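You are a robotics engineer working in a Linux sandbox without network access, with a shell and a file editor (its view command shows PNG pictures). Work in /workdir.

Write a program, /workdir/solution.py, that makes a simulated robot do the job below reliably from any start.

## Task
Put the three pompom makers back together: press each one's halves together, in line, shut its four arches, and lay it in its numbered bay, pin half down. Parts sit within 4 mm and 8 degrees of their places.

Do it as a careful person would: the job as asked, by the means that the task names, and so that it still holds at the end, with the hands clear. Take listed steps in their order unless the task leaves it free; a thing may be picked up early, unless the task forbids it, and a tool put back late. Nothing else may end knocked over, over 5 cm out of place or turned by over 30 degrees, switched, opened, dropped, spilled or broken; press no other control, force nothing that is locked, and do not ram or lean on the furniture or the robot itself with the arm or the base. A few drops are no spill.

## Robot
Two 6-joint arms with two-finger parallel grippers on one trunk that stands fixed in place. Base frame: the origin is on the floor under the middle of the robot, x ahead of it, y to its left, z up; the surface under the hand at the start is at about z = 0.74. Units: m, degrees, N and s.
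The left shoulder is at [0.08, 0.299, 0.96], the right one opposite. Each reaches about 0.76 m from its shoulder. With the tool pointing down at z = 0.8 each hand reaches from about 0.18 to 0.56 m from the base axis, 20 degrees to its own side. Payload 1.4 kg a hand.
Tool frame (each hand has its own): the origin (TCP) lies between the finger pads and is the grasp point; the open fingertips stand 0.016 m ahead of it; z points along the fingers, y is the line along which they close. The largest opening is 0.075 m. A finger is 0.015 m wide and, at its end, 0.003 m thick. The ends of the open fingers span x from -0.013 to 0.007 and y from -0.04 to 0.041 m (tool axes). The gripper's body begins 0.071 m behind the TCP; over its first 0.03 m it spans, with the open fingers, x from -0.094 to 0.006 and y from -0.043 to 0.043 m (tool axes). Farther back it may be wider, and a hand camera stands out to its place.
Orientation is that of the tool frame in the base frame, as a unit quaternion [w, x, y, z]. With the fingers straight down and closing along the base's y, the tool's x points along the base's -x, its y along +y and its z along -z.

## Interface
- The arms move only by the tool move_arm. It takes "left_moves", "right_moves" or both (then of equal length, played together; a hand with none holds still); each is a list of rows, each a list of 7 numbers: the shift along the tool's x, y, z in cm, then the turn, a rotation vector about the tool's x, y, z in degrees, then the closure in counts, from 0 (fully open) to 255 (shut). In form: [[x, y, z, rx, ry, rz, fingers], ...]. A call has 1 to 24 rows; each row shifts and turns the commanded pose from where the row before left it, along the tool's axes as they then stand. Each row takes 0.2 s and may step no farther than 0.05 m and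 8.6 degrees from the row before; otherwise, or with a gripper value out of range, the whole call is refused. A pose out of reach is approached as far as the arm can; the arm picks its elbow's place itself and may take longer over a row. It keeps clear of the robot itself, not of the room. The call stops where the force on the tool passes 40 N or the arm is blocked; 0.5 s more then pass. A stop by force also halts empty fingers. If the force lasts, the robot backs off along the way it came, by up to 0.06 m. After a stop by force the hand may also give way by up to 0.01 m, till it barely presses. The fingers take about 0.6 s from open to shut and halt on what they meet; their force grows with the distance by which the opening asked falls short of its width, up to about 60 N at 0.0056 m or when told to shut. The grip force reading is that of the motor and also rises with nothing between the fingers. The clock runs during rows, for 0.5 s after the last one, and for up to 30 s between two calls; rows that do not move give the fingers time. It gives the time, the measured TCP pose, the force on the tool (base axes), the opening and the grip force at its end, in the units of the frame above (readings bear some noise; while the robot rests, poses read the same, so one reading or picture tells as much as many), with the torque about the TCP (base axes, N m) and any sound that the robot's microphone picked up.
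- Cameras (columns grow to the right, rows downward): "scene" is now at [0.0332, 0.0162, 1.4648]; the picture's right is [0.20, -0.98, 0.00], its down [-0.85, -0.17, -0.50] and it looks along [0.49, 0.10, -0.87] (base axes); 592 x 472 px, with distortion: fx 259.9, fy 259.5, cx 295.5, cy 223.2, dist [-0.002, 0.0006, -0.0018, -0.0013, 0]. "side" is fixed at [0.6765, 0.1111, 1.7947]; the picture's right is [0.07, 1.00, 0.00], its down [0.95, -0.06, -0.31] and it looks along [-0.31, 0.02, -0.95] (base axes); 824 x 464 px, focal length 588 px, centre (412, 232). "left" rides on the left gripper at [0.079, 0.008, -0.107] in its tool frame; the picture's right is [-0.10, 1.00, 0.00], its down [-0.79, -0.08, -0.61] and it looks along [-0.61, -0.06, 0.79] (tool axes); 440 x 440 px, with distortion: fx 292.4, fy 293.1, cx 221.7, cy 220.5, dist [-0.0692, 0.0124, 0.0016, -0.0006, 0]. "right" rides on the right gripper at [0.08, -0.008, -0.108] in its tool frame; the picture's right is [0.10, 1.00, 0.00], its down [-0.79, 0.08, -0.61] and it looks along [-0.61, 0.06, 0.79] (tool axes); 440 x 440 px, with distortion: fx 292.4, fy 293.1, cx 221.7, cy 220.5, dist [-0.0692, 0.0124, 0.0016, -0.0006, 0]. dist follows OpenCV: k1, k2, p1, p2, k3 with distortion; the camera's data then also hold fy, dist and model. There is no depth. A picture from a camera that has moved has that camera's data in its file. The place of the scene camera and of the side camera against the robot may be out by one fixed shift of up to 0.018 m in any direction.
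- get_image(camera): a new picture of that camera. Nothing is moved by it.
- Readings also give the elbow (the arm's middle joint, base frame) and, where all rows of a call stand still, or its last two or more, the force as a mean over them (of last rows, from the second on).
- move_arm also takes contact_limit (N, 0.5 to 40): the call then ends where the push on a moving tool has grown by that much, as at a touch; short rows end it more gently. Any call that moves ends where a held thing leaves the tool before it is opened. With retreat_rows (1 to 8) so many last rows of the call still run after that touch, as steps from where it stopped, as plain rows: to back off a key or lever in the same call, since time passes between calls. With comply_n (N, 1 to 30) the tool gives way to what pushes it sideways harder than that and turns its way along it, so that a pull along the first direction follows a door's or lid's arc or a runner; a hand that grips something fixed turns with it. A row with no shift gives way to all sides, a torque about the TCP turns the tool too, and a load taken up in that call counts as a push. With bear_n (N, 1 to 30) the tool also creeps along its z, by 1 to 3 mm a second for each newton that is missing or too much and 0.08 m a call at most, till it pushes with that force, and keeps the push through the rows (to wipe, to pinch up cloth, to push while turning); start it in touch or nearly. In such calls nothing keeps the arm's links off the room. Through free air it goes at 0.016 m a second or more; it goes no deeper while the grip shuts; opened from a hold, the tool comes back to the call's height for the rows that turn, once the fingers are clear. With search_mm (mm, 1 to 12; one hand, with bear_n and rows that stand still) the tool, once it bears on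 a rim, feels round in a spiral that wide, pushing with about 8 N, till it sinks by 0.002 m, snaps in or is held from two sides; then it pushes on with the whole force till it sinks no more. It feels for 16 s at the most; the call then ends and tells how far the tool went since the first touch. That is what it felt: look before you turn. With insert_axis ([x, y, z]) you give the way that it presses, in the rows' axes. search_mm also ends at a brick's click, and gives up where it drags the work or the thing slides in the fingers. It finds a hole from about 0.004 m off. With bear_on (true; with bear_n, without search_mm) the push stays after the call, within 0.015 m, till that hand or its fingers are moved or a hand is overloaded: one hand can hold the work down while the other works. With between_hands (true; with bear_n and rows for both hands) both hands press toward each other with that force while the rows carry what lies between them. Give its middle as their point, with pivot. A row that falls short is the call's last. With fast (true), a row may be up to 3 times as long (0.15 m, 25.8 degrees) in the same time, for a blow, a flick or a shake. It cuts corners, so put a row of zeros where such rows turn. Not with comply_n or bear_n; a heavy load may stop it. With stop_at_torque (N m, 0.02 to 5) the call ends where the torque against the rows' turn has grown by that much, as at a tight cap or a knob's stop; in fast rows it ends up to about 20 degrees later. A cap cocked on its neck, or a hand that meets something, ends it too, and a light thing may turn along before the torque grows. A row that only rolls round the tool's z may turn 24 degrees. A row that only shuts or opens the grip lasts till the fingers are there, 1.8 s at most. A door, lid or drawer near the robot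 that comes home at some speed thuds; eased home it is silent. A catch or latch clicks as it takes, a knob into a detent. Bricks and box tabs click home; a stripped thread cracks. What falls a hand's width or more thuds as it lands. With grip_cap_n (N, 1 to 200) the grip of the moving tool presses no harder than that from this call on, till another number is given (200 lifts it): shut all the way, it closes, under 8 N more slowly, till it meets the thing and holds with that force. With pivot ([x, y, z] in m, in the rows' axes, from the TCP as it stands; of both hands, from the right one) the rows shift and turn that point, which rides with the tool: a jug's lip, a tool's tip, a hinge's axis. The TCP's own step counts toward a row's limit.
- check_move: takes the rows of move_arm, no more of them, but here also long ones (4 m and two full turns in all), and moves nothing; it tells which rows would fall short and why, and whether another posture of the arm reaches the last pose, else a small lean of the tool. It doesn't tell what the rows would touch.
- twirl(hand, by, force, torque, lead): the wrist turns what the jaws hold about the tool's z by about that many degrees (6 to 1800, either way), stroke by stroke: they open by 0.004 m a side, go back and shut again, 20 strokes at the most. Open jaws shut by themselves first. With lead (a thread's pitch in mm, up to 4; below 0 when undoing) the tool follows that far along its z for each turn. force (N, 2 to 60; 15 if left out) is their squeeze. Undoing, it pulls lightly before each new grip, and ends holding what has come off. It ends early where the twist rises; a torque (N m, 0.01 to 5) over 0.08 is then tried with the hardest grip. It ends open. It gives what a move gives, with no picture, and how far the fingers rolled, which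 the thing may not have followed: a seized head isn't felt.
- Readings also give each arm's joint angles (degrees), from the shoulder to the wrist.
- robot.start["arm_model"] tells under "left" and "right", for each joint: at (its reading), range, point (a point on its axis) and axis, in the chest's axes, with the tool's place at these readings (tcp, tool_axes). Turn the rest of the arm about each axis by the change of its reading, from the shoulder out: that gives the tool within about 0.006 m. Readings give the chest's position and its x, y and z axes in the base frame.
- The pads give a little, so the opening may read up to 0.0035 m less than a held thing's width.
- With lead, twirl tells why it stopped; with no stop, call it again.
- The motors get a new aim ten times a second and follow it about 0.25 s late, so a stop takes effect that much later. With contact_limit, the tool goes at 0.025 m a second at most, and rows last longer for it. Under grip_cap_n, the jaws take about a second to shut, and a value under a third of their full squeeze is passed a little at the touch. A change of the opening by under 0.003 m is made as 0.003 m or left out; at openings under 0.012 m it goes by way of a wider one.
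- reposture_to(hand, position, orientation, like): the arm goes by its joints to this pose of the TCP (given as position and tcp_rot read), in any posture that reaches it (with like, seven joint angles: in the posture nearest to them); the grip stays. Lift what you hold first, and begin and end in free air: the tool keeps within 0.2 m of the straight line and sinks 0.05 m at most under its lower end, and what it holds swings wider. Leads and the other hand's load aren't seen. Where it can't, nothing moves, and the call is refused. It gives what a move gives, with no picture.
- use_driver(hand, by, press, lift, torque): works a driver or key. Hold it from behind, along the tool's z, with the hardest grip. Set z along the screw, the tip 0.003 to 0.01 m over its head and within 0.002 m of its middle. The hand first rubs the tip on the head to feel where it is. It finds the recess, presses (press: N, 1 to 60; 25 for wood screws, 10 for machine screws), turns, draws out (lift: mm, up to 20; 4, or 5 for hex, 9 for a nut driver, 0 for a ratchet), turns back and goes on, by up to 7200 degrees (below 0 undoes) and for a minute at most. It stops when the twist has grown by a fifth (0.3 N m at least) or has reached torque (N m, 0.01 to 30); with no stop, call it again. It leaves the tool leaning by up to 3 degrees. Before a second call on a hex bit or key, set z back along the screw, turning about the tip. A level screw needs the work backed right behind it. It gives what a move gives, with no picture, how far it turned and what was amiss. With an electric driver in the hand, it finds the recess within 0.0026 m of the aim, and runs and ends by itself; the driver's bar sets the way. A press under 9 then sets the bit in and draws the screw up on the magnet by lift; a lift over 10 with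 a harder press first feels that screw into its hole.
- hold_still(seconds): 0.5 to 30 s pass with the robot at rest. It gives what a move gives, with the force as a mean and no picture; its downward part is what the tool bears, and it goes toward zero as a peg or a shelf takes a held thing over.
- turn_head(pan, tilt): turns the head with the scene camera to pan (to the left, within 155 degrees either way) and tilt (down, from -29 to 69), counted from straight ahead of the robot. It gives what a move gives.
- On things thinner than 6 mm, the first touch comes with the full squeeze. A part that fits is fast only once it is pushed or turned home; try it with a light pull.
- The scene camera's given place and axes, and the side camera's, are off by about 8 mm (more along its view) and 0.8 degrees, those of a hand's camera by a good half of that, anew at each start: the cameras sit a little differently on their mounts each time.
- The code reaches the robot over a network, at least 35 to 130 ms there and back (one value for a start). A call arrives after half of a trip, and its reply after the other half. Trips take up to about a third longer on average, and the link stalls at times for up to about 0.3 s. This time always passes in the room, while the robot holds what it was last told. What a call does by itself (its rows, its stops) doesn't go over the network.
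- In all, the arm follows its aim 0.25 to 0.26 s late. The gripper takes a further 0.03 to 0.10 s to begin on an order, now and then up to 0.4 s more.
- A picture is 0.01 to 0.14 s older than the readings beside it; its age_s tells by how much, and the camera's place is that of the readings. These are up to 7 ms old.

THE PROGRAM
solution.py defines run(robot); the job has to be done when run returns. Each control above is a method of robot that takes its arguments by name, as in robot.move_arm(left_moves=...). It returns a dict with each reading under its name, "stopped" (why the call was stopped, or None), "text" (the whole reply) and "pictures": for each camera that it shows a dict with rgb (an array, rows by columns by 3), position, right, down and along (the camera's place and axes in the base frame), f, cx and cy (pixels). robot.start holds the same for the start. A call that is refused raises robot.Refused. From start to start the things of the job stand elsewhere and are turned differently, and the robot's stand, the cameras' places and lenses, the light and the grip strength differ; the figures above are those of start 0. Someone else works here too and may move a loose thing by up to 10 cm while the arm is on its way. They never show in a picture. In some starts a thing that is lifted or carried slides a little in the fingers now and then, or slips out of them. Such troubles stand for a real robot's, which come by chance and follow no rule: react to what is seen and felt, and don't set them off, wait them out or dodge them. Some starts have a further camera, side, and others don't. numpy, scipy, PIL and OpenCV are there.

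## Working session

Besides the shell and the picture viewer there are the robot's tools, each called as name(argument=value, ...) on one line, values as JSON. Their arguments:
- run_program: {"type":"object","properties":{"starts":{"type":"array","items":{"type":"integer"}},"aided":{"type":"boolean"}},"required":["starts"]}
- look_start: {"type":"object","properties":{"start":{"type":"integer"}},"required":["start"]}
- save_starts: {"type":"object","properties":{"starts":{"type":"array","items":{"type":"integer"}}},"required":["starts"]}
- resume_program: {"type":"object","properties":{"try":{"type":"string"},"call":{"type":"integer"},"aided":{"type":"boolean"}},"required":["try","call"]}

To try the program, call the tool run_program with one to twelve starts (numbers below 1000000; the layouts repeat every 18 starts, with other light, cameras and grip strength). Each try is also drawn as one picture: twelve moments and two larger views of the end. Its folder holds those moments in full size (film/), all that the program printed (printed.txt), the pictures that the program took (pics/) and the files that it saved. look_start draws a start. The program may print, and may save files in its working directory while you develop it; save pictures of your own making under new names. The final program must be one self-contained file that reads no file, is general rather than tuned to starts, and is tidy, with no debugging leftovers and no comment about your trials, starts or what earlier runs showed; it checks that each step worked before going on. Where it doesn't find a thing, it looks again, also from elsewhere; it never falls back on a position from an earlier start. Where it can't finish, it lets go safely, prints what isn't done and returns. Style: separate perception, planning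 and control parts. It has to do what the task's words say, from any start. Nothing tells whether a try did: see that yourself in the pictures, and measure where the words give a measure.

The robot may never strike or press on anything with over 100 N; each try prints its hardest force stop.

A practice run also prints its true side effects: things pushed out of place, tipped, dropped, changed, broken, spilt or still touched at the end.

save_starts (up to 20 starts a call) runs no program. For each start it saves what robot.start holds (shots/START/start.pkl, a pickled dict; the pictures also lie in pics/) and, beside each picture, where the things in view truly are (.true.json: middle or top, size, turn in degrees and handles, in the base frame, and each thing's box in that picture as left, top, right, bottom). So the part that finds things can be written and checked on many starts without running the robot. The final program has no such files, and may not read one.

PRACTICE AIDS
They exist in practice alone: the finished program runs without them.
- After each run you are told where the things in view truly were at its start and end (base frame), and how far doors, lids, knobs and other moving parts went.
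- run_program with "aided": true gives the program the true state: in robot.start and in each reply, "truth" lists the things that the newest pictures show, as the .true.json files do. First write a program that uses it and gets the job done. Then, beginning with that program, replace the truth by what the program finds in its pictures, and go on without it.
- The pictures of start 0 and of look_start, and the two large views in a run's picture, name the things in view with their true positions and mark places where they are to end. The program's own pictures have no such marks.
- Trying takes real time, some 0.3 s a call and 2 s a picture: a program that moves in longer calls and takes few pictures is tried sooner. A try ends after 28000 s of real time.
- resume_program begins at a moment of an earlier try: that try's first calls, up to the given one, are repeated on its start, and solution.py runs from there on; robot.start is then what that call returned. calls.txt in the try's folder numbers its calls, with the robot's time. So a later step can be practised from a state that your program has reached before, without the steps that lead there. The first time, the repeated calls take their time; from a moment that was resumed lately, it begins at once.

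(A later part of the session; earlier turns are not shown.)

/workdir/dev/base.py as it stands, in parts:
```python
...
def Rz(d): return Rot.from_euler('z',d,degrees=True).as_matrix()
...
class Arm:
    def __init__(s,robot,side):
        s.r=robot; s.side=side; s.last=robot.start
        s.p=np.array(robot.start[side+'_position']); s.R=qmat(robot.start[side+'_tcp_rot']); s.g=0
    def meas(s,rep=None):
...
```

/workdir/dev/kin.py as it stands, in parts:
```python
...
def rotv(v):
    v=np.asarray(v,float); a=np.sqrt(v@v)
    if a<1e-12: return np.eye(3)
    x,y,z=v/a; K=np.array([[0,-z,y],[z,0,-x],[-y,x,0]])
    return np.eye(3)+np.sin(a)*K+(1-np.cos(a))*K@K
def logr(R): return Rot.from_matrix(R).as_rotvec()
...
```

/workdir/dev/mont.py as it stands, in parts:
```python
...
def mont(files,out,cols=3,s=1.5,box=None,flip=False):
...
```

View /workdir/tmp/a.png

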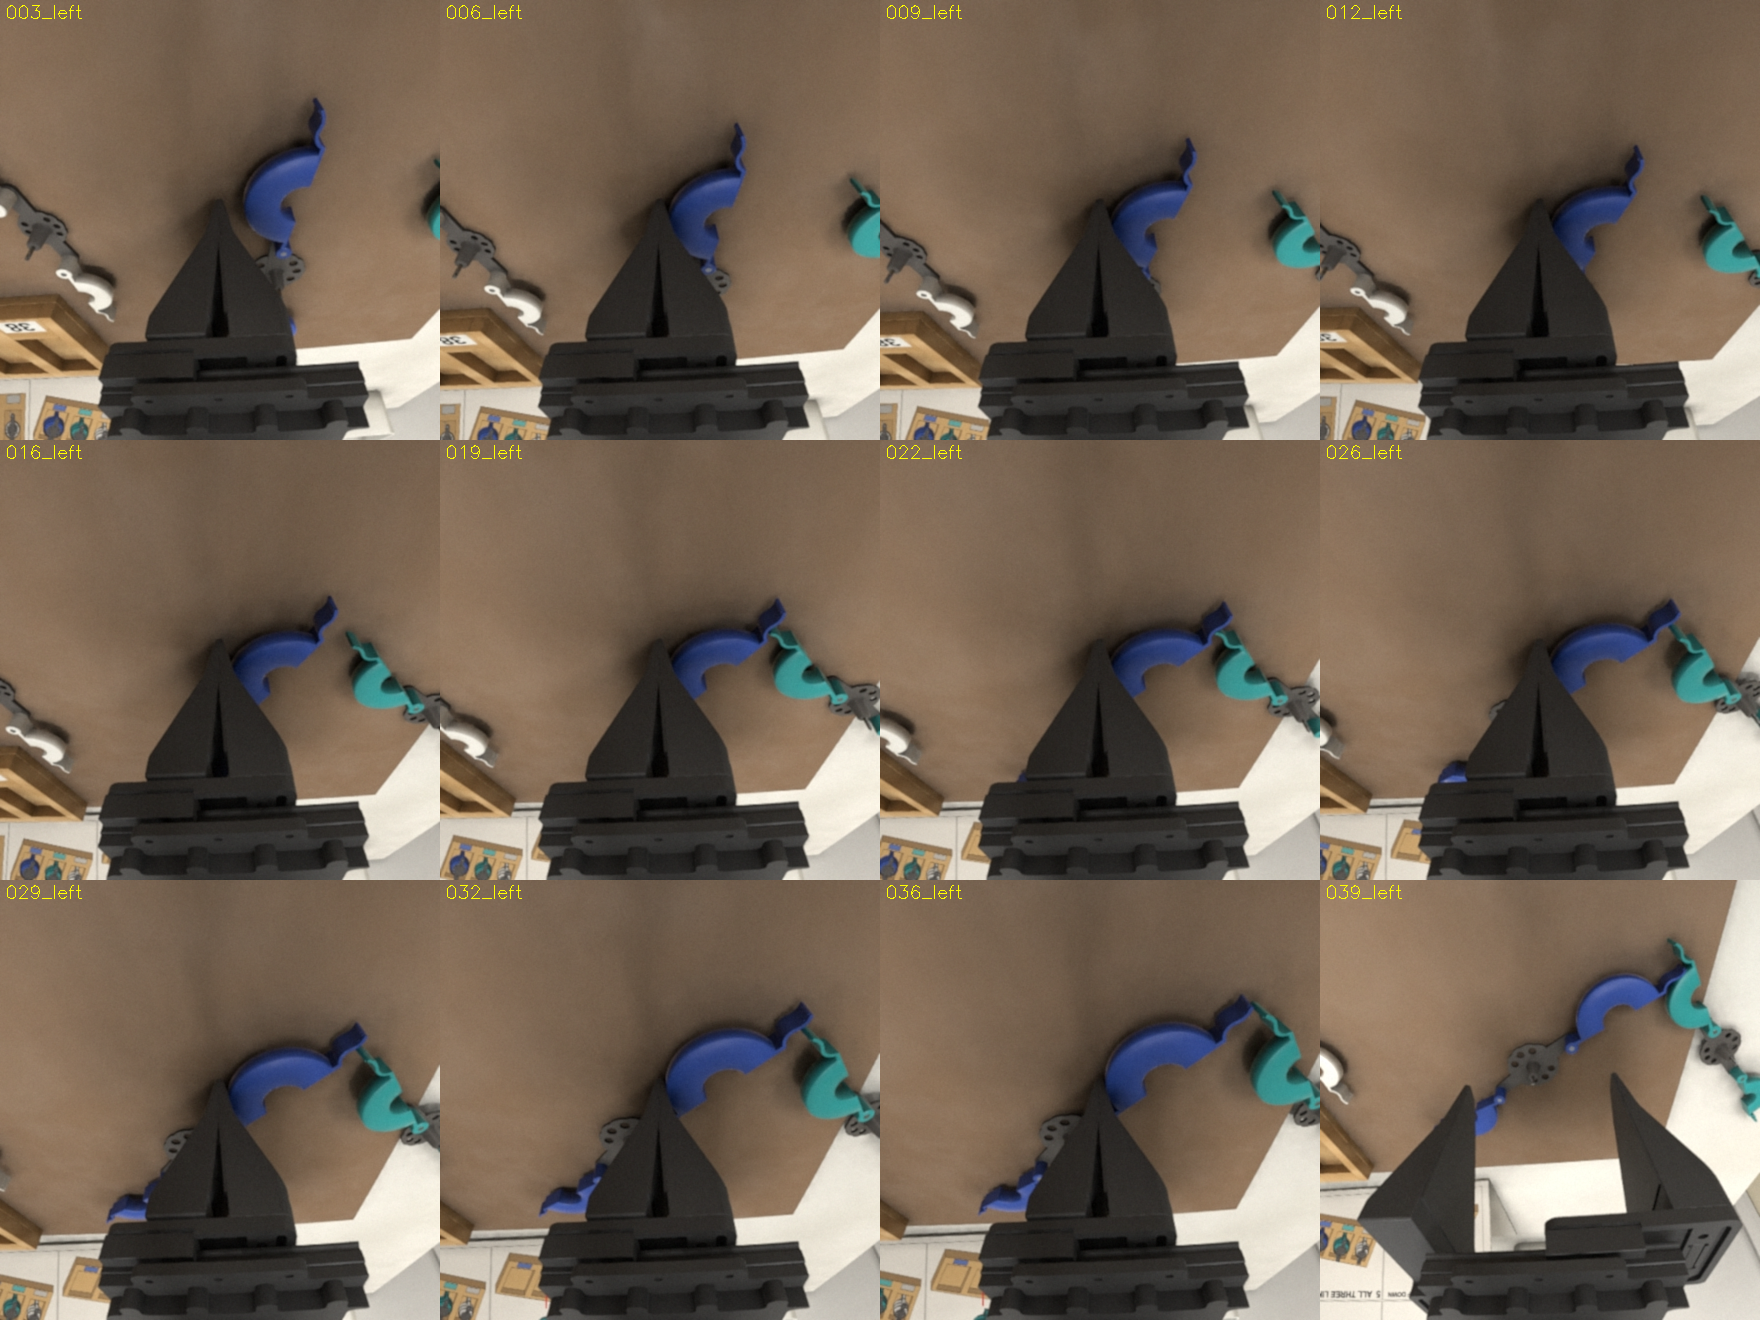

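```bash
cd /workdir; cat > dev/vis.py <<'E'
import numpy as np, cv2
from kin import rotv, logr
MM=1e-3
def loft(rings, wrap=False):
    """Triangles between successive closed rings."""
    rings=np.asarray(rings,float); k,n,_=rings.shape
    i,j=np.meshgrid(np.arange(k if wrap else k-1),np.arange(n),indexing='ij')
    a,b,c,d=i*n+j, i*n+(j+1)%n, (i+1)%k*n+(j+1)%n, (i+1)%k*n+j
    tri=rings.reshape(-1,3)[np.concatenate([np.stack([a,b,c],-1),np.stack([a,c,d],-1)]).reshape(-1,3)]
    if not wrap:
        caps=[np.stack([np.roll(r,s,0),r,np.broadcast_to(r.mean(0),r.shape)],1) for r,s in ((rings[0],-1),(rings[-1][::-1],-1))]
        tri=np.concatenate([tri]+caps)
    if np.linalg.det(tri).sum()<0: tri=tri[:,::-1]
    return tri
def at_z(xy,z): return np.c_[xy,np.full(len(xy),z)]
def polar(r,deg): return np.stack([r*np.cos(np.radians(deg)),r*np.sin(np.radians(deg))],-1)
def turned(profile,centre=(0,0),n=14):
    return loft([at_z(polar(r,np.arange(n)*360/n)+centre,z) for r,z in profile])
def wall(xs,lo,hi,z0,z1):
    return loft([[(x,a,z0),(x,b,z0),(x,b,z1),(x,a,z1)] for x,a,b in zip(xs,lo,hi)])
P0=dict(disc=21.4,dent=0.9,hole_at=15.6,hole=3.3,hang=40,barw=7.4,bare=5.5,bart=3.0,dz0=0.8,dz1=2.8,boss0=6,boss1=4.6,boss2=3.6,pin=1.05,
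        barrel=4.5,az0=3.4,az1=15.8,rz0=3.4,ro=29,ri=12.5,cv=0.2,rnd=5.5,rndz=5.5,rndi=4,rndiz=4,wt=1.3,ft=1.3,pv=0.2,pt=1.7,t0=-5.5,t1=-2,t1v=4,t2=1,t2v=4.7,t3=5,t3v=3.8,t4=9.5,t4v=5,tt=1.4,rivet=2.3)
def half_mesh(D,upper,P):
    globals_=dict(P); g=type('G',(),globals_)
    h=D/2+10; out=[]
    add=lambda t,lab,link: out.append((t,lab,link))
    xs=np.r_[np.linspace(0,h,9),h+g.bare*np.array([.45,.8,1])]
    w=np.r_[g.barw+(g.bare-g.barw)*np.linspace(0,1,9),g.bare*np.array([.89,.6,.15])]
    hub=[wall(xs,-w,w,0,g.bart)]
    for a in (90-g.hang,90,90+g.hang):
        a0,a1={90-g.hang:(10,90-g.hang/2),90:(90-g.hang/2,90+g.hang/2),90+g.hang:(90+g.hang/2,170)}[a]
        an=np.linspace(a0,a1,13)
        rim=polar(g.disc-g.dent*(1-np.abs(np.cos(np.radians(6*(an-90)))))**1.5,an)
        rim=np.r_[rim,rim[-1:]*.75,rim[-1:]*.5,[[0,0]],rim[:1]*.5,rim[:1]*.75]
        c=polar(g.hole_at,a); d=rim-c; hole=c+g.hole*d/np.linalg.norm(d,axis=1)[:,None]
        hub.append(loft([at_z(rim,g.dz0),at_z(rim,g.dz1),at_z(hole,g.dz1),at_z(hole,g.dz0)],True))
    for s in (1,-1):
        for t in hub: add(t*[s,s,1],0,0)
        add(turned([(g.rivet,-0.2),(g.rivet,16.05)],(s*h,0),10),2,0)
    add(turned([(g.boss0,g.bart-.1),(g.boss1,g.bart+2.5),(g.boss2,16)]),0,0)
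    if not upper: add(turned([(g.pin,16),(g.pin,25),(g.pin/2,26)],n=8),2,0)
    q=np.radians([0,30,60,90])
    outer=[(g.ro,g.rz0)]+[(g.ro-g.rnd*(1-np.cos(a)),g.az1-g.rndz*(1-np.sin(a))) for a in q]
    inner=[(g.ri+g.rndi*(1-np.cos(a)),g.az1-g.rndiz*(1-np.sin(a))) for a in q[::-1]]+[(g.ri,g.rz0)]
    hollow=[(g.ri+g.wt,g.rz0),(g.ri+g.wt,g.az1-g.rndiz),(g.ri+g.rndi,g.az1-g.ft),(g.ro-g.rnd,g.az1-g.ft),(g.ro-g.wt,g.az1-g.rndz),(g.ro-g.wt,g.rz0)]
    prof=np.array(outer+inner+hollow); an=np.linspace(0,180,19)
    ring=loft([np.c_[polar(prof[:,0],a)+[h,g.cv],prof[:,1]] for a in an])
    ring=ring[np.ptp(ring[...,1],axis=1)>1e-9] if False else ring
    x1=np.linspace(0,h-g.ri,6); x2=np.r_[np.linspace(h+g.ri,2*h+g.t0,5),2*h+np.array([g.t1,g.t2,g.t3,g.t4])]
    v2=np.r_[[g.pv]*5,g.t1v,g.t2v,g.t3v,g.t4v]; th=np.r_[[g.pt]*5,[g.tt]*4]
    arch=np.concatenate([ring,wall(x1,[g.pv]*6,[g.pv+g.pt]*6,g.az0,g.az1),wall(x2,v2,v2+th,g.az0,g.az1),turned([(g.barrel,g.az0),(g.barrel,g.az1)])])
    for link,s in ((1,1),(2,-1)): add((arch*[-1,-1,1]+[h,0,0])*[s,s,1],1,link)
    tri=np.concatenate([o[0] for o in out])-[0,0,16]
    if upper: tri=(tri*[1,1,-1])[:,::-1]
    lab=np.concatenate([np.full(len(o[0]),o[1]) for o in out]); link=np.concatenate([np.full(len(o[0]),o[2]) for o in out])
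    return tri*MM,lab,link,np.array([[h,0,0],[-h,0,0]])*MM
class Body:
    def __init__(s,mesh,R,t,ang=()):
        s.tri,s.lab,s.link,s.hinge=mesh; s.R=R.copy(); s.t=np.array(t,float); s.ang=np.array(ang,float)
    def posed(s,tri=None):
        tri=(s.tri if tri is None else tri).copy()
        for k,(a,h) in enumerate(zip(s.ang,s.hinge),1):
            m=s.link==k; tri[m]=(tri[m]-h)@rotv([0,0,a]).T+h
        return tri@s.R.T+s.t
    def motion(s,c,idx):
        """d c / d (t, rot, ang) for face centres c: (n, params, 3)"""
        M=np.zeros((len(c),6+len(s.ang),3)); M[:,:3]=np.eye(3); M[:,3:6]=np.cross(np.eye(3)[None],(c-s.t)[:,None])
        for k,h in enumerate(s.hinge):
            m=s.link[idx]==k+1; M[m,6+k]=np.cross(s.R[:,2],c[m]-s.t-s.R@h)
        return M
    def step(s,d): s.t=s.t+d[:3]; s.R=rotv(d[3:6])@s.R; s.ang=s.ang+d[6:]
class View:
    def __init__(s,pic):
        s.p=np.array(pic['position'],float)
        u,_,v=np.linalg.svd(np.array([pic['right'],pic['down'],pic['along']],float).T); s.R=u@v
        s.f=np.array([pic['f'],pic.get('fy',pic['f'])]); s.c=np.array([pic['cx'],pic['cy']])
        K=np.array([[s.f[0],0,s.c[0]],[0,s.f[1],s.c[1]],[0,0,1]]); hgt,wid=pic['rgb'].shape[:2]
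        mx,my=cv2.initUndistortRectifyMap(K,np.array(pic.get('dist',np.zeros(5)),float),None,K,(wid,hgt),cv2.CV_32FC1)
        s.img=cv2.remap(pic['rgb'].astype(np.float32),mx,my,cv2.INTER_CUBIC,borderMode=cv2.BORDER_REPLICATE).clip(0,255)
    def cam(s,X): return (X-s.p)@s.R
    def proj(s,X):
        C=s.cam(X); return C[...,:2]/np.maximum(C[...,2:],1e-3)*s.f+s.c
def raster(uv,z,w,h):
    """z-buffer: face index (-1 none) and inverse depth for each sample."""
    y0=np.clip(np.ceil(uv[...,1].min(1)),0,h).astype(int); y1=np.clip(np.ceil(uv[...,1].max(1)),0,h).astype(int)
    n=y1-y0; f=np.repeat(np.arange(len(uv)),n); y=np.arange(n.sum())-np.repeat(np.cumsum(n)-n-y0,n)
    a=uv[f]; b=np.roll(a,1,1); dy=b[...,1]-a[...,1]
    t=(y[:,None]-a[...,1])/np.where(np.abs(dy)<1e-9,1e-9,dy); ok=(t>=0)&(t<=1)
    x=a[...,0]+t*(b[...,0]-a[...,0])
    x0=np.clip(np.ceil(np.where(ok,x,1e9).min(1)),0,w).astype(int); x1=np.clip(np.ceil(np.where(ok,x,-1e9).max(1)),0,w).astype(int)
    iz=1/z; e1,e2=uv[:,1]-uv[:,0],uv[:,2]-uv[:,0]; d1,d2=iz[:,1]-iz[:,0],iz[:,2]-iz[:,0]
    det=e1[:,0]*e2[:,1]-e1[:,1]*e2[:,0]; det=np.where(np.abs(det)<1e-9,1e-9,det)
    gx,gy=(d1*e2[:,1]-d2*e1[:,1])/det,(d2*e1[:,0]-d1*e2[:,0])/det
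    base=iz[f,0]+gx[f]*(x0-uv[f,0,0])+gy[f]*(y-uv[f,0,1])
    m=np.maximum(x1-x0,0); k=np.arange(m.sum())-np.repeat(np.cumsum(m)-m,m); ff=np.repeat(f,m)
    key=(np.clip(np.repeat(base,m)+gx[ff]*k,0,1e3)*1e5).astype(np.int64)<<16|(ff+1)
    buf=np.zeros(w*h,np.int64); np.maximum.at(buf,np.repeat(y*w+x0,m)+k,key); buf=buf.reshape(h,w)
    return (buf&65535)-1,(buf>>16)*1e-5
def blur(a,s): return cv2.GaussianBlur(a,(0,0),s)
OPP=np.array([[1,1,1],[1,0,-1],[-.5,1,-.5]],np.float32)*np.array([[.33],[1.0],[1.0]],np.float32)
def fit(view,bodies,fixed=(),levels=((3,4),(2,3),(1,5)),shape=None,prior=None,debug=None,ss=2,ignore=None,psf=0.8):
    """Moves the bodies till their rendering matches the picture."""
    allb=list(bodies)+list(fixed); H,W=view.img.shape[:2]
    sizes=[6+len(b.ang) for b in bodies]; off=np.r_[0,np.cumsum(sizes)]; ns=0 if shape is None else len(shape)
    start=[(b.t.copy(),b.R.copy(),b.ang.copy()) for b in bodies]
    for scale,iters in levels:
        uv=view.proj(np.concatenate([b.posed()[::7,0] for b in bodies]))
        lo=np.clip(uv.min(0)-10-4*scale,0,[W,H]).astype(int); hi=np.clip(uv.max(0)+10+4*scale,0,[W,H]).astype(int)
        w,h=(hi-lo)//scale
        if min(w,h)<4: return None
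        obs=cv2.resize(view.img[lo[1]:lo[1]+h*scale,lo[0]:lo[0]+w*scale],(w,h),interpolation=cv2.INTER_AREA)
        sig=psf if scale==1 else 1.0
        if scale>1: obs=blur(obs,0.9)
        use=np.ones((h,w),np.float32) if ignore is None else cv2.resize(1-ignore[lo[1]:lo[1]+h*scale,lo[0]:lo[0]+w*scale].astype(np.float32),(w,h),interpolation=cv2.INTER_AREA)
        for it in range(iters):
            tris=[b.posed() for b in allb]; tri=np.concatenate(tris)
            who=np.concatenate([np.full(len(t),i) for i,t in enumerate(tris)]); loc=np.concatenate([np.arange(len(t)) for t in tris])
            lab=np.concatenate([b.lab for b in allb])
            nrm=np.cross(tri[:,1]-tri[:,0],tri[:,2]-tri[:,0]); C=view.cam(tri)
            keep=np.flatnonzero(((nrm*(tri[:,0]-view.p)).sum(1)<-1e-14)&(C[...,2].min(1)>0.02))
            C=C[keep]; px=((C[...,:2]/C[...,2:]*view.f+view.c-lo+.5)*ss/scale)-.5
            ids,iz=raster(px,C[...,2],w*ss,h*ss)
            area=np.bincount(ids.ravel()+1,minlength=len(keep)+1)[1:]; seen=np.flatnonzero(area)
            if len(seen)<10: return None
            remap=np.zeros(len(keep)+1,int); remap[seen+1]=np.arange(1,len(seen)+1); ids=remap[ids+1]
            F=keep[seen]; area=area[seen]; cen=tri[F].mean(1); n=nrm[F]/np.linalg.norm(nrm[F],axis=1)[:,None]
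            down=lambda a: cv2.resize(a,(w,h),interpolation=cv2.INTER_AREA)
            cover=blur(down((ids>0).astype(np.float32)),sig)
            wb=((cover<0.04)*use).astype(np.float32)[...,None]
            bs=2.0 if scale==1 else 5.0
            bg=(blur(obs*wb,bs)+.003*blur(obs*wb,10)+1e-6*obs.mean((0,1)))/(blur(wb,bs)+.003*blur(wb,10)+1e-6)[...,None]
            sn,sp=(0.3,0.015) if scale==1 else (0.8,0.06)
            ft=np.c_[n/sn,(cen-cen.mean(0))/sp].astype(np.float32); sq=(ft*ft).sum(1)/2
            kind=lab[F]+8*who[F]
            K=(np.exp(ft@ft.T-sq[:,None]-sq[None])+1e-4)*(kind[:,None]==kind[None]); K=(K/(K@area)[:,None]).astype(np.float32)
            fg=np.flatnonzero(ids); fid=ids.ravel()[fg]-1; fpx=(fg//(w*ss)//ss)*w+fg%(w*ss)//ss
            col=np.zeros((len(F),3),np.float32); res=obs
            for _ in range(3):
                r=res.reshape(-1,3)[fpx]
                col=(col+K@np.stack([np.bincount(fid,r[:,c],len(F)) for c in range(3)],1).astype(np.float32)).clip(0,255)
                pred=blur(down(np.r_[np.zeros((1,3),np.float32),col][ids]),sig)+(1-cover)[...,None]*bg
                res=obs-pred
            mot=np.zeros((len(F),off[-1]+ns,3))
            for i,b in enumerate(bodies):
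                m=who[F]==i; mot[m,off[i]:off[i+1]]=b.motion(cen[m],loc[F][m])
            if ns:
                b=bodies[0]; m=who[F]==0
                for k,t in enumerate(shape): mot[m,off[-1]+k]=b.posed(t)[loc[F][m]].mean(1)-cen[m]
            mc=mot@view.R; cc=view.cam(cen)[:,None]
            flow=((mc[...,:2]-mc[...,2:]*cc[...,:2]/cc[...,2:])/cc[...,2:]*view.f/scale).astype(np.float32)
            npar=flow.shape[1]; J=np.zeros((h*w,npar*3),np.float32)
            import scipy.sparse as sps
            for ax,(dy,dx) in enumerate(((0,1),(1,0))):
                yy,xx=np.nonzero(ids[:h*ss-dy,:w*ss-dx]!=ids[dy:,dx:]); a,b_=ids[yy,xx],ids[yy+dy,xx+dx]
                back=bg[yy//ss,xx//ss]
                dc=np.where((a>0)[:,None],col[a-1],back)-np.where((b_>0)[:,None],col[b_-1],back)
                near=np.where(iz[yy,xx]>iz[yy+dy,xx+dx],a,b_)-1
                val=(flow[near,:,ax][:,:,None]*(dc@OPP.T)[:,None,:]).reshape(len(a),-1)/(2*ss)
                e=np.arange(len(a))
                S=sps.csr_matrix((np.ones(2*len(a),np.float32),(np.r_[yy//ss*w+xx//ss,(yy+dy)//ss*w+(xx+dx)//ss],np.r_[e,e])),shape=(h*w,len(a)))
                J+=S@val
            J=blur(J.reshape(h,w,-1),sig).reshape(h*w,npar,3)
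            res=res@OPP.T
            if scale==1: res=res-blur(res,4)*0.8
            gain=1/(blur(np.maximum(obs,pred).mean(2),2).ravel()+40)
            act=np.flatnonzero(blur((cover>0.02).astype(np.float32),1).ravel()*use.ravel()>0.05)
            r=res.reshape(-1,3)[act]*gain[act,None]; Ja=J[act]*gain[act,None,None]
            e2=(r*r).sum(1); s2=np.percentile(e2,75)
            wt=use.ravel()[act]/(1+e2/((6 if scale==1 else 20)*s2))/s2/10
            A=(Ja*np.sqrt(wt)[:,None,None]).transpose(1,0,2).reshape(npar,-1).astype(float); g=A@(r*np.sqrt(wt)[:,None]).ravel(); Hs=A@A.T
            Hp=Hs[:off[-1],:off[-1]].copy(); gp=g[:off[-1]].copy()
            for i,b in enumerate(bodies):
                sg=np.r_[[0.015]*3,[0.08]*3,[0.2]*len(b.ang)] if prior is None else prior[i]
                d=np.r_[b.t-start[i][0],logr(b.R@start[i][1].T),b.ang-start[i][2]]
                sl=slice(off[i],off[i+1]); Hp[sl,sl]+=np.diag(1/sg**2); gp[sl]-=d/sg**2
            d=np.linalg.solve(Hp,gp)*1.4
            for i,b in enumerate(bodies): b.step(d[off[i]:off[i+1]])
            mv=np.sqrt(((np.einsum('fpa,p->fa',flow[:,:off[-1]],d)**2).sum(1)*area).sum()/area.sum())
            if mv<(0.03 if scale==1 else 0.06): break
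    if debug is not None: debug.update(obs=obs,pred=pred,res=res,H=Hs,g=g,lo=lo,cover=cover,it=it,mv=mv)
    return np.sqrt(s2),np.sqrt(np.diag(np.linalg.inv(Hp)))
E
cat > tmp/t.py <<'E'
import sys,time; sys.path.insert(0,'dev')
from base import *; from mont import mont; from vis import *
log=pickle.load(open('runs/007_start4/log.pkl','rb')); meta=pickle.load(open('runs/007_start4/meta.pkl','rb'))
ims=[]
for i in (25,30,31,33,28,58,63,66):
    n,side,t=meta[i]; v=View(log[n][2]['pictures'][side]); c=np.array(t['centre']); R=Rz(t['yaw']); up=t['name']=='socket half'
    c[2]=0.749 if up else 0.765
    b=Body(half_mesh(58,up,P0),R,c,np.radians([169,169])); dbg={}
    t0=time.time(); r=fit(v,[b],debug=dbg,levels=((6,6),(3,6),(2,4),(1,8))); print(i,round(time.time()-t0,2),r[0],r[1][:3]*1000,np.degrees(r[1][3:]),'|',(b.t-c)*1000,np.degrees(logr(b.R@R.T)),np.degrees(b.ang),dbg['it'],dbg['mv'])
    ims+=[np.clip(x*1.3,0,255).astype(np.uint8)[...,::-1] for x in (dbg['obs'],dbg['pred'],dbg['obs']-dbg['pred']+100)]
mont(ims,'tmp/a.png',6,0.9)
E
python3 tmp/t.py
```

```text
25 0.64 0.06567233 [0.0381 0.0524 0.1695] [0.1592 0.1921 0.0491 0.1241 0.1168] | [-1.8055 -0.7576  3.6819] [ 3.3752 -1.13    2.0878] [168.7323 170.7932] 7 0.0923444687239289
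30 0.56 0.06366222 [0.0338 0.0338 0.0473] [0.1261 0.1436 0.0404 0.075  0.0807] | [1.6909 0.1179 9.3043] [0.0078 3.5961 2.0277] [168.1938 170.741 ] 5 0.021802535646221262
31 0.58 0.08068974 [0.0426 0.0424 0.0533] [0.1141 0.1424 0.0574 0.0913 0.0938] | [-0.2281  0.0606  3.9134] [1.2854 0.221  1.4804] [168.3046 171.2181] 7 0.12684341518831072
33 0.62 0.09875713 [0.0844 0.0724 0.0382] [0.063  0.087  0.1366 0.1988 0.192 ] | [ 1.8556  2.8144 -2.3731] [ 0.9861 -0.723   0.81  ] [169.3488 170.7809] 7 0.10773871147893446
28 0.88 0.06539815 [0.0389 0.0322 0.0774] [0.1536 0.18   0.0515 0.0871 0.1536] | [ 0.8095 -0.5508 -0.6801] [-3.3669  2.9652  0.4456] [168.7156 174.3007] 7 0.18820651460641094
58 0.44 0.09299898 [0.0686 0.0799 0.171 ] [0.2546 0.1346 0.0809 0.1774 0.2018] | [-9.808  -9.9409  7.3296] [-4.8231  6.8262 -0.6946] [168.9481 169.6371] 7 0.05576454141245011
63 0.58 0.096198216 [0.0398 0.0689 0.0532] [0.264  0.12   0.0727 0.1306 0.1342] | [-9.78    6.311   8.8679] [ 1.54    7.7684 -0.3429] [170.4715 169.3443] 7 0.02854749714478976
66 0.44 0.13306227 [0.1216 0.2131 0.0722] [0.1616 0.0758 0.3464 0.506  0.4913] | [-7.6355 -4.0199 -3.3123] [4.42   5.9202 4.056 ] [168.6511 165.2862] 7 0.12563421321946247
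```

View /workdir/tmp/a.png

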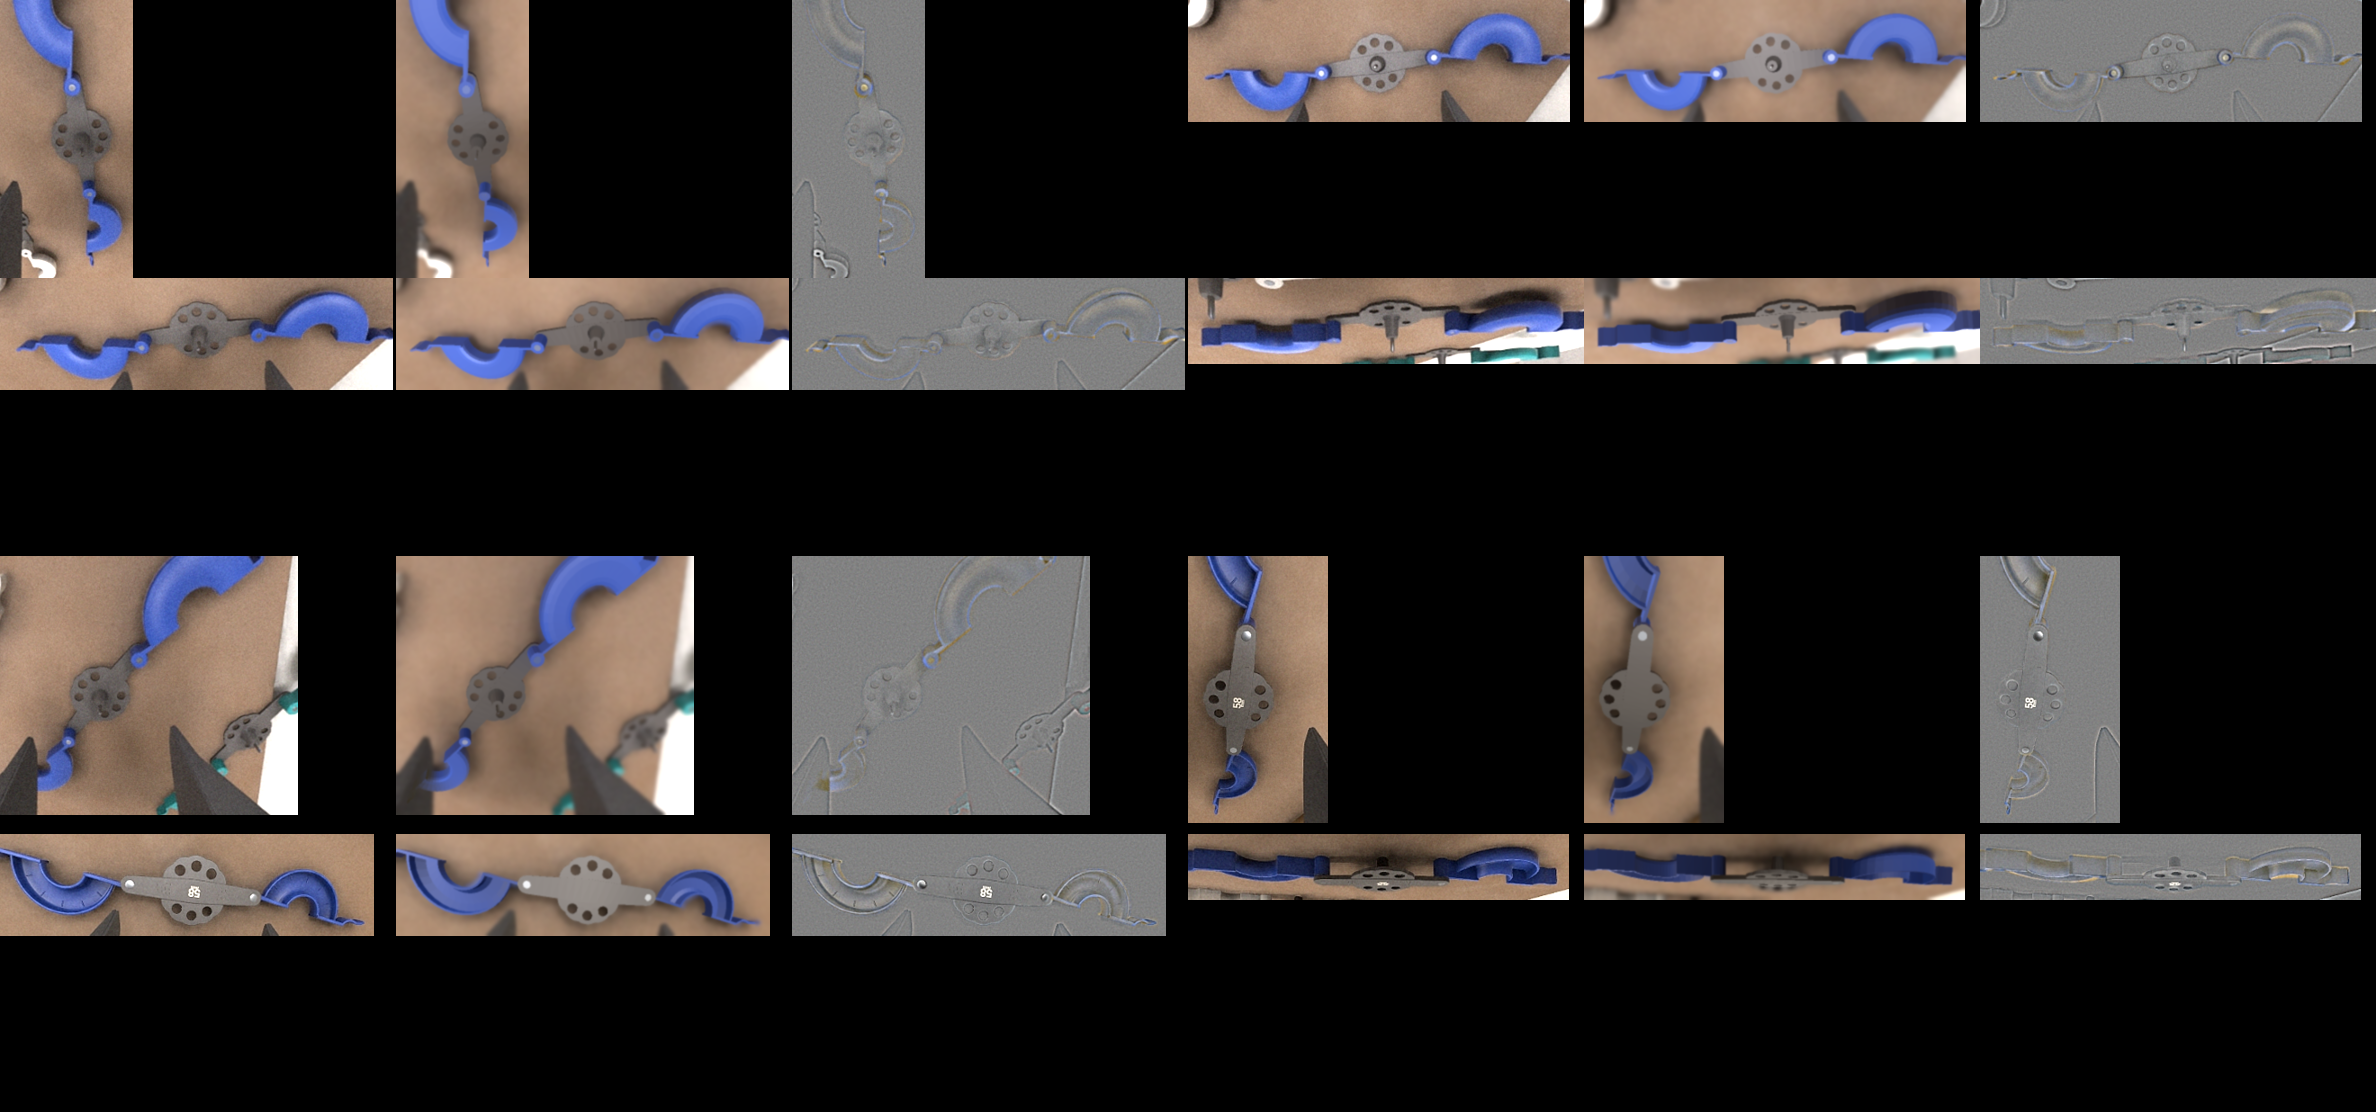

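```bash
cd /workdir; ls; ls dev runs; cat dev/base.py; cat dev/kin.py
```

```text
dev
pics
runs
shots
solution.py
start0
tmp
tools_view.py
dev:
__pycache__
base.py
cam.py
e1.py
kin.py
mont.py
vis.py

runs:
002_start0
003_start0
004_start0
005_start0
006_start0
007_start4
008_start0
import numpy as np, cv2, pickle, time, os, sys
from scipy.spatial.transform import Rotation as Rot
np.set_printoptions(precision=4, suppress=True, linewidth=160)
def qmat(q): return Rot.from_quat([q[1],q[2],q[3],q[0]]).as_matrix()
def Rz(d): return Rot.from_euler('z',d,degrees=True).as_matrix()
def Ry(d): return Rot.from_euler('y',d,degrees=True).as_matrix()
def Rx(d): return Rot.from_euler('x',d,degrees=True).as_matrix()
DOWN=np.diag([-1.,1,-1])
def down(yaw=0,pitch=0,roll=0): return Rz(yaw)@DOWN@Ry(pitch)@Rx(roll)
class Arm:
    def __init__(s,robot,side):
        s.r=robot; s.side=side; s.last=robot.start
        s.p=np.array(robot.start[side+'_position']); s.R=qmat(robot.start[side+'_tcp_rot']); s.g=0
    def meas(s,rep=None):
        rep=rep or s.last
        return np.array(rep[s.side+'_position']), qmat(rep[s.side+'_tcp_rot'])
    def rows(s,p,R,g=None,step=0.04,ang=8,n=None):
        g=s.g if g is None else g
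        rv=Rot.from_matrix(s.R.T@R).as_rotvec(degrees=True)
        n=n or max(1,int(np.ceil(max(np.linalg.norm(p-s.p)/step,np.linalg.norm(rv)/ang))))
        out=[];Rc=s.R
        for i in range(n):
            d=Rc.T@(np.array(p)-s.p)/n*100
            out.append([*map(float,d),*map(float,rv/n),g])
            Rc=Rc@Rot.from_rotvec(rv/n,degrees=True).as_matrix()
        s.p=np.array(p,float);s.R=R;s.g=g
        return out
    def go(s,p=None,R=None,g=None,step=0.04,n=None,extra=0,**kw):
        p=s.p if p is None else np.array(p,float); R=s.R if R is None else R
        rows=s.rows(p,R,g,step,n=n)+[[0,0,0,0,0,0,s.g]]*extra
        for i in range(0,len(rows),24):
            s.last=s.r.move_arm(**{s.side+'_moves':rows[i:i+24]},**kw)
        mp,mR=s.meas()
        print(s.side,'cmd',s.p,'err mm',(mp-s.p)*1000,'rot err',Rot.from_matrix(mR@s.R.T).as_rotvec(degrees=True),'F',s.last[s.side+'_contact_force'],'gap',s.last[s.side+'_finger_gap'],s.last['stopped'],'t',s.last['clock'],list(s.last.get('pictures',{})))
        return s.last
class Rec:
    """Records every call and reply for offline study."""
    def __init__(s,robot):
        s._r=robot; s.start=robot.start; s.Refused=robot.Refused; s.log=[('start',{},robot.start)]
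    def __getattr__(s,name):
        f=getattr(s._r,name)
        def call(**kw):
            rep=f(**kw); s.log.append((name,kw,rep)); return rep
        return call
    def save(s): pickle.dump(s.log,open('log.pkl','wb'))
def cam_look(side,target,dist,Rm,tz=0.05):
    cam=np.array([0.080,0.008 if side=='left' else -0.008,-0.107])
    d=np.array([-0.08,-cam[1],0.107+tz]); d/=np.linalg.norm(d)
    return np.array(target)-Rm@(cam+d*dist)
def G(gap): return int(np.clip(round(255*(1-gap/0.075)),0,255))
def path_rows(a,poses,g=None):
    rows=[]
    for p,R in poses: rows+=a.rows(p,R,g,n=1)
    return rows
import numpy as np
from scipy.spatial.transform import Rotation as Rot
def rotv(v):
    v=np.asarray(v,float); a=np.sqrt(v@v)
    if a<1e-12: return np.eye(3)
    x,y,z=v/a; K=np.array([[0,-z,y],[z,0,-x],[-y,x,0]])
    return np.eye(3)+np.sin(a)*K+(1-np.cos(a))*K@K
def logr(R): return Rot.from_matrix(R).as_rotvec()
class Kin:
    IDX=[0,1,3,4,5,6]
    def __init__(s,start,side):
        m=start['arm_model'][side]
        s.q0=np.radians(np.array(m['at'])[s.IDX]); s.lim=np.radians(np.array(m['range'])[s.IDX])
        s.pt=np.array(m['point'])[s.IDX]+[0,0,0.96]; s.ax=np.array(m['axis'])[s.IDX]; s.ax/=np.linalg.norm(s.ax,axis=1)[:,None]
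        s.tcp=np.array(m['tcp'])+[0,0,0.96]; s.R0=Rot.from_matrix(np.array(m['tool_axes']).T).as_matrix()
    def fk(s,q,full=False):
        R=np.eye(3);t=np.zeros(3);P=[];A=[]
        for i in range(6):
            P.append(R@s.pt[i]+t);A.append(R@s.ax[i])
            r=rotv(s.ax[i]*(q[i]-s.q0[i])); t=R@(s.pt[i]-r@s.pt[i])+t; R=R@r
        p=R@s.tcp+t
        if full: return p,R@s.R0,np.array(P),np.array(A)
        return p,R@s.R0
    def jac(s,q):
        p,R,P,A=s.fk(q,True)
        return p,R,np.vstack([np.cross(A,p-P).T,A.T])
    def ik(s,p,R,q):
        q=np.array(q,float)
        for i in range(60):
            pc,Rc,J=s.jac(q); e=np.r_[p-pc,logr(R@Rc.T)]
            if np.abs(e).max()<1e-6: break
            d=np.linalg.solve(J.T@J+1e-5*np.eye(6),J.T@e); d*=min(1,0.4/np.abs(d).max())
            q=np.clip(q+d,s.lim[:,0],s.lim[:,1])
        return q,np.linalg.norm(e[:3]),np.linalg.norm(e[3:])
```

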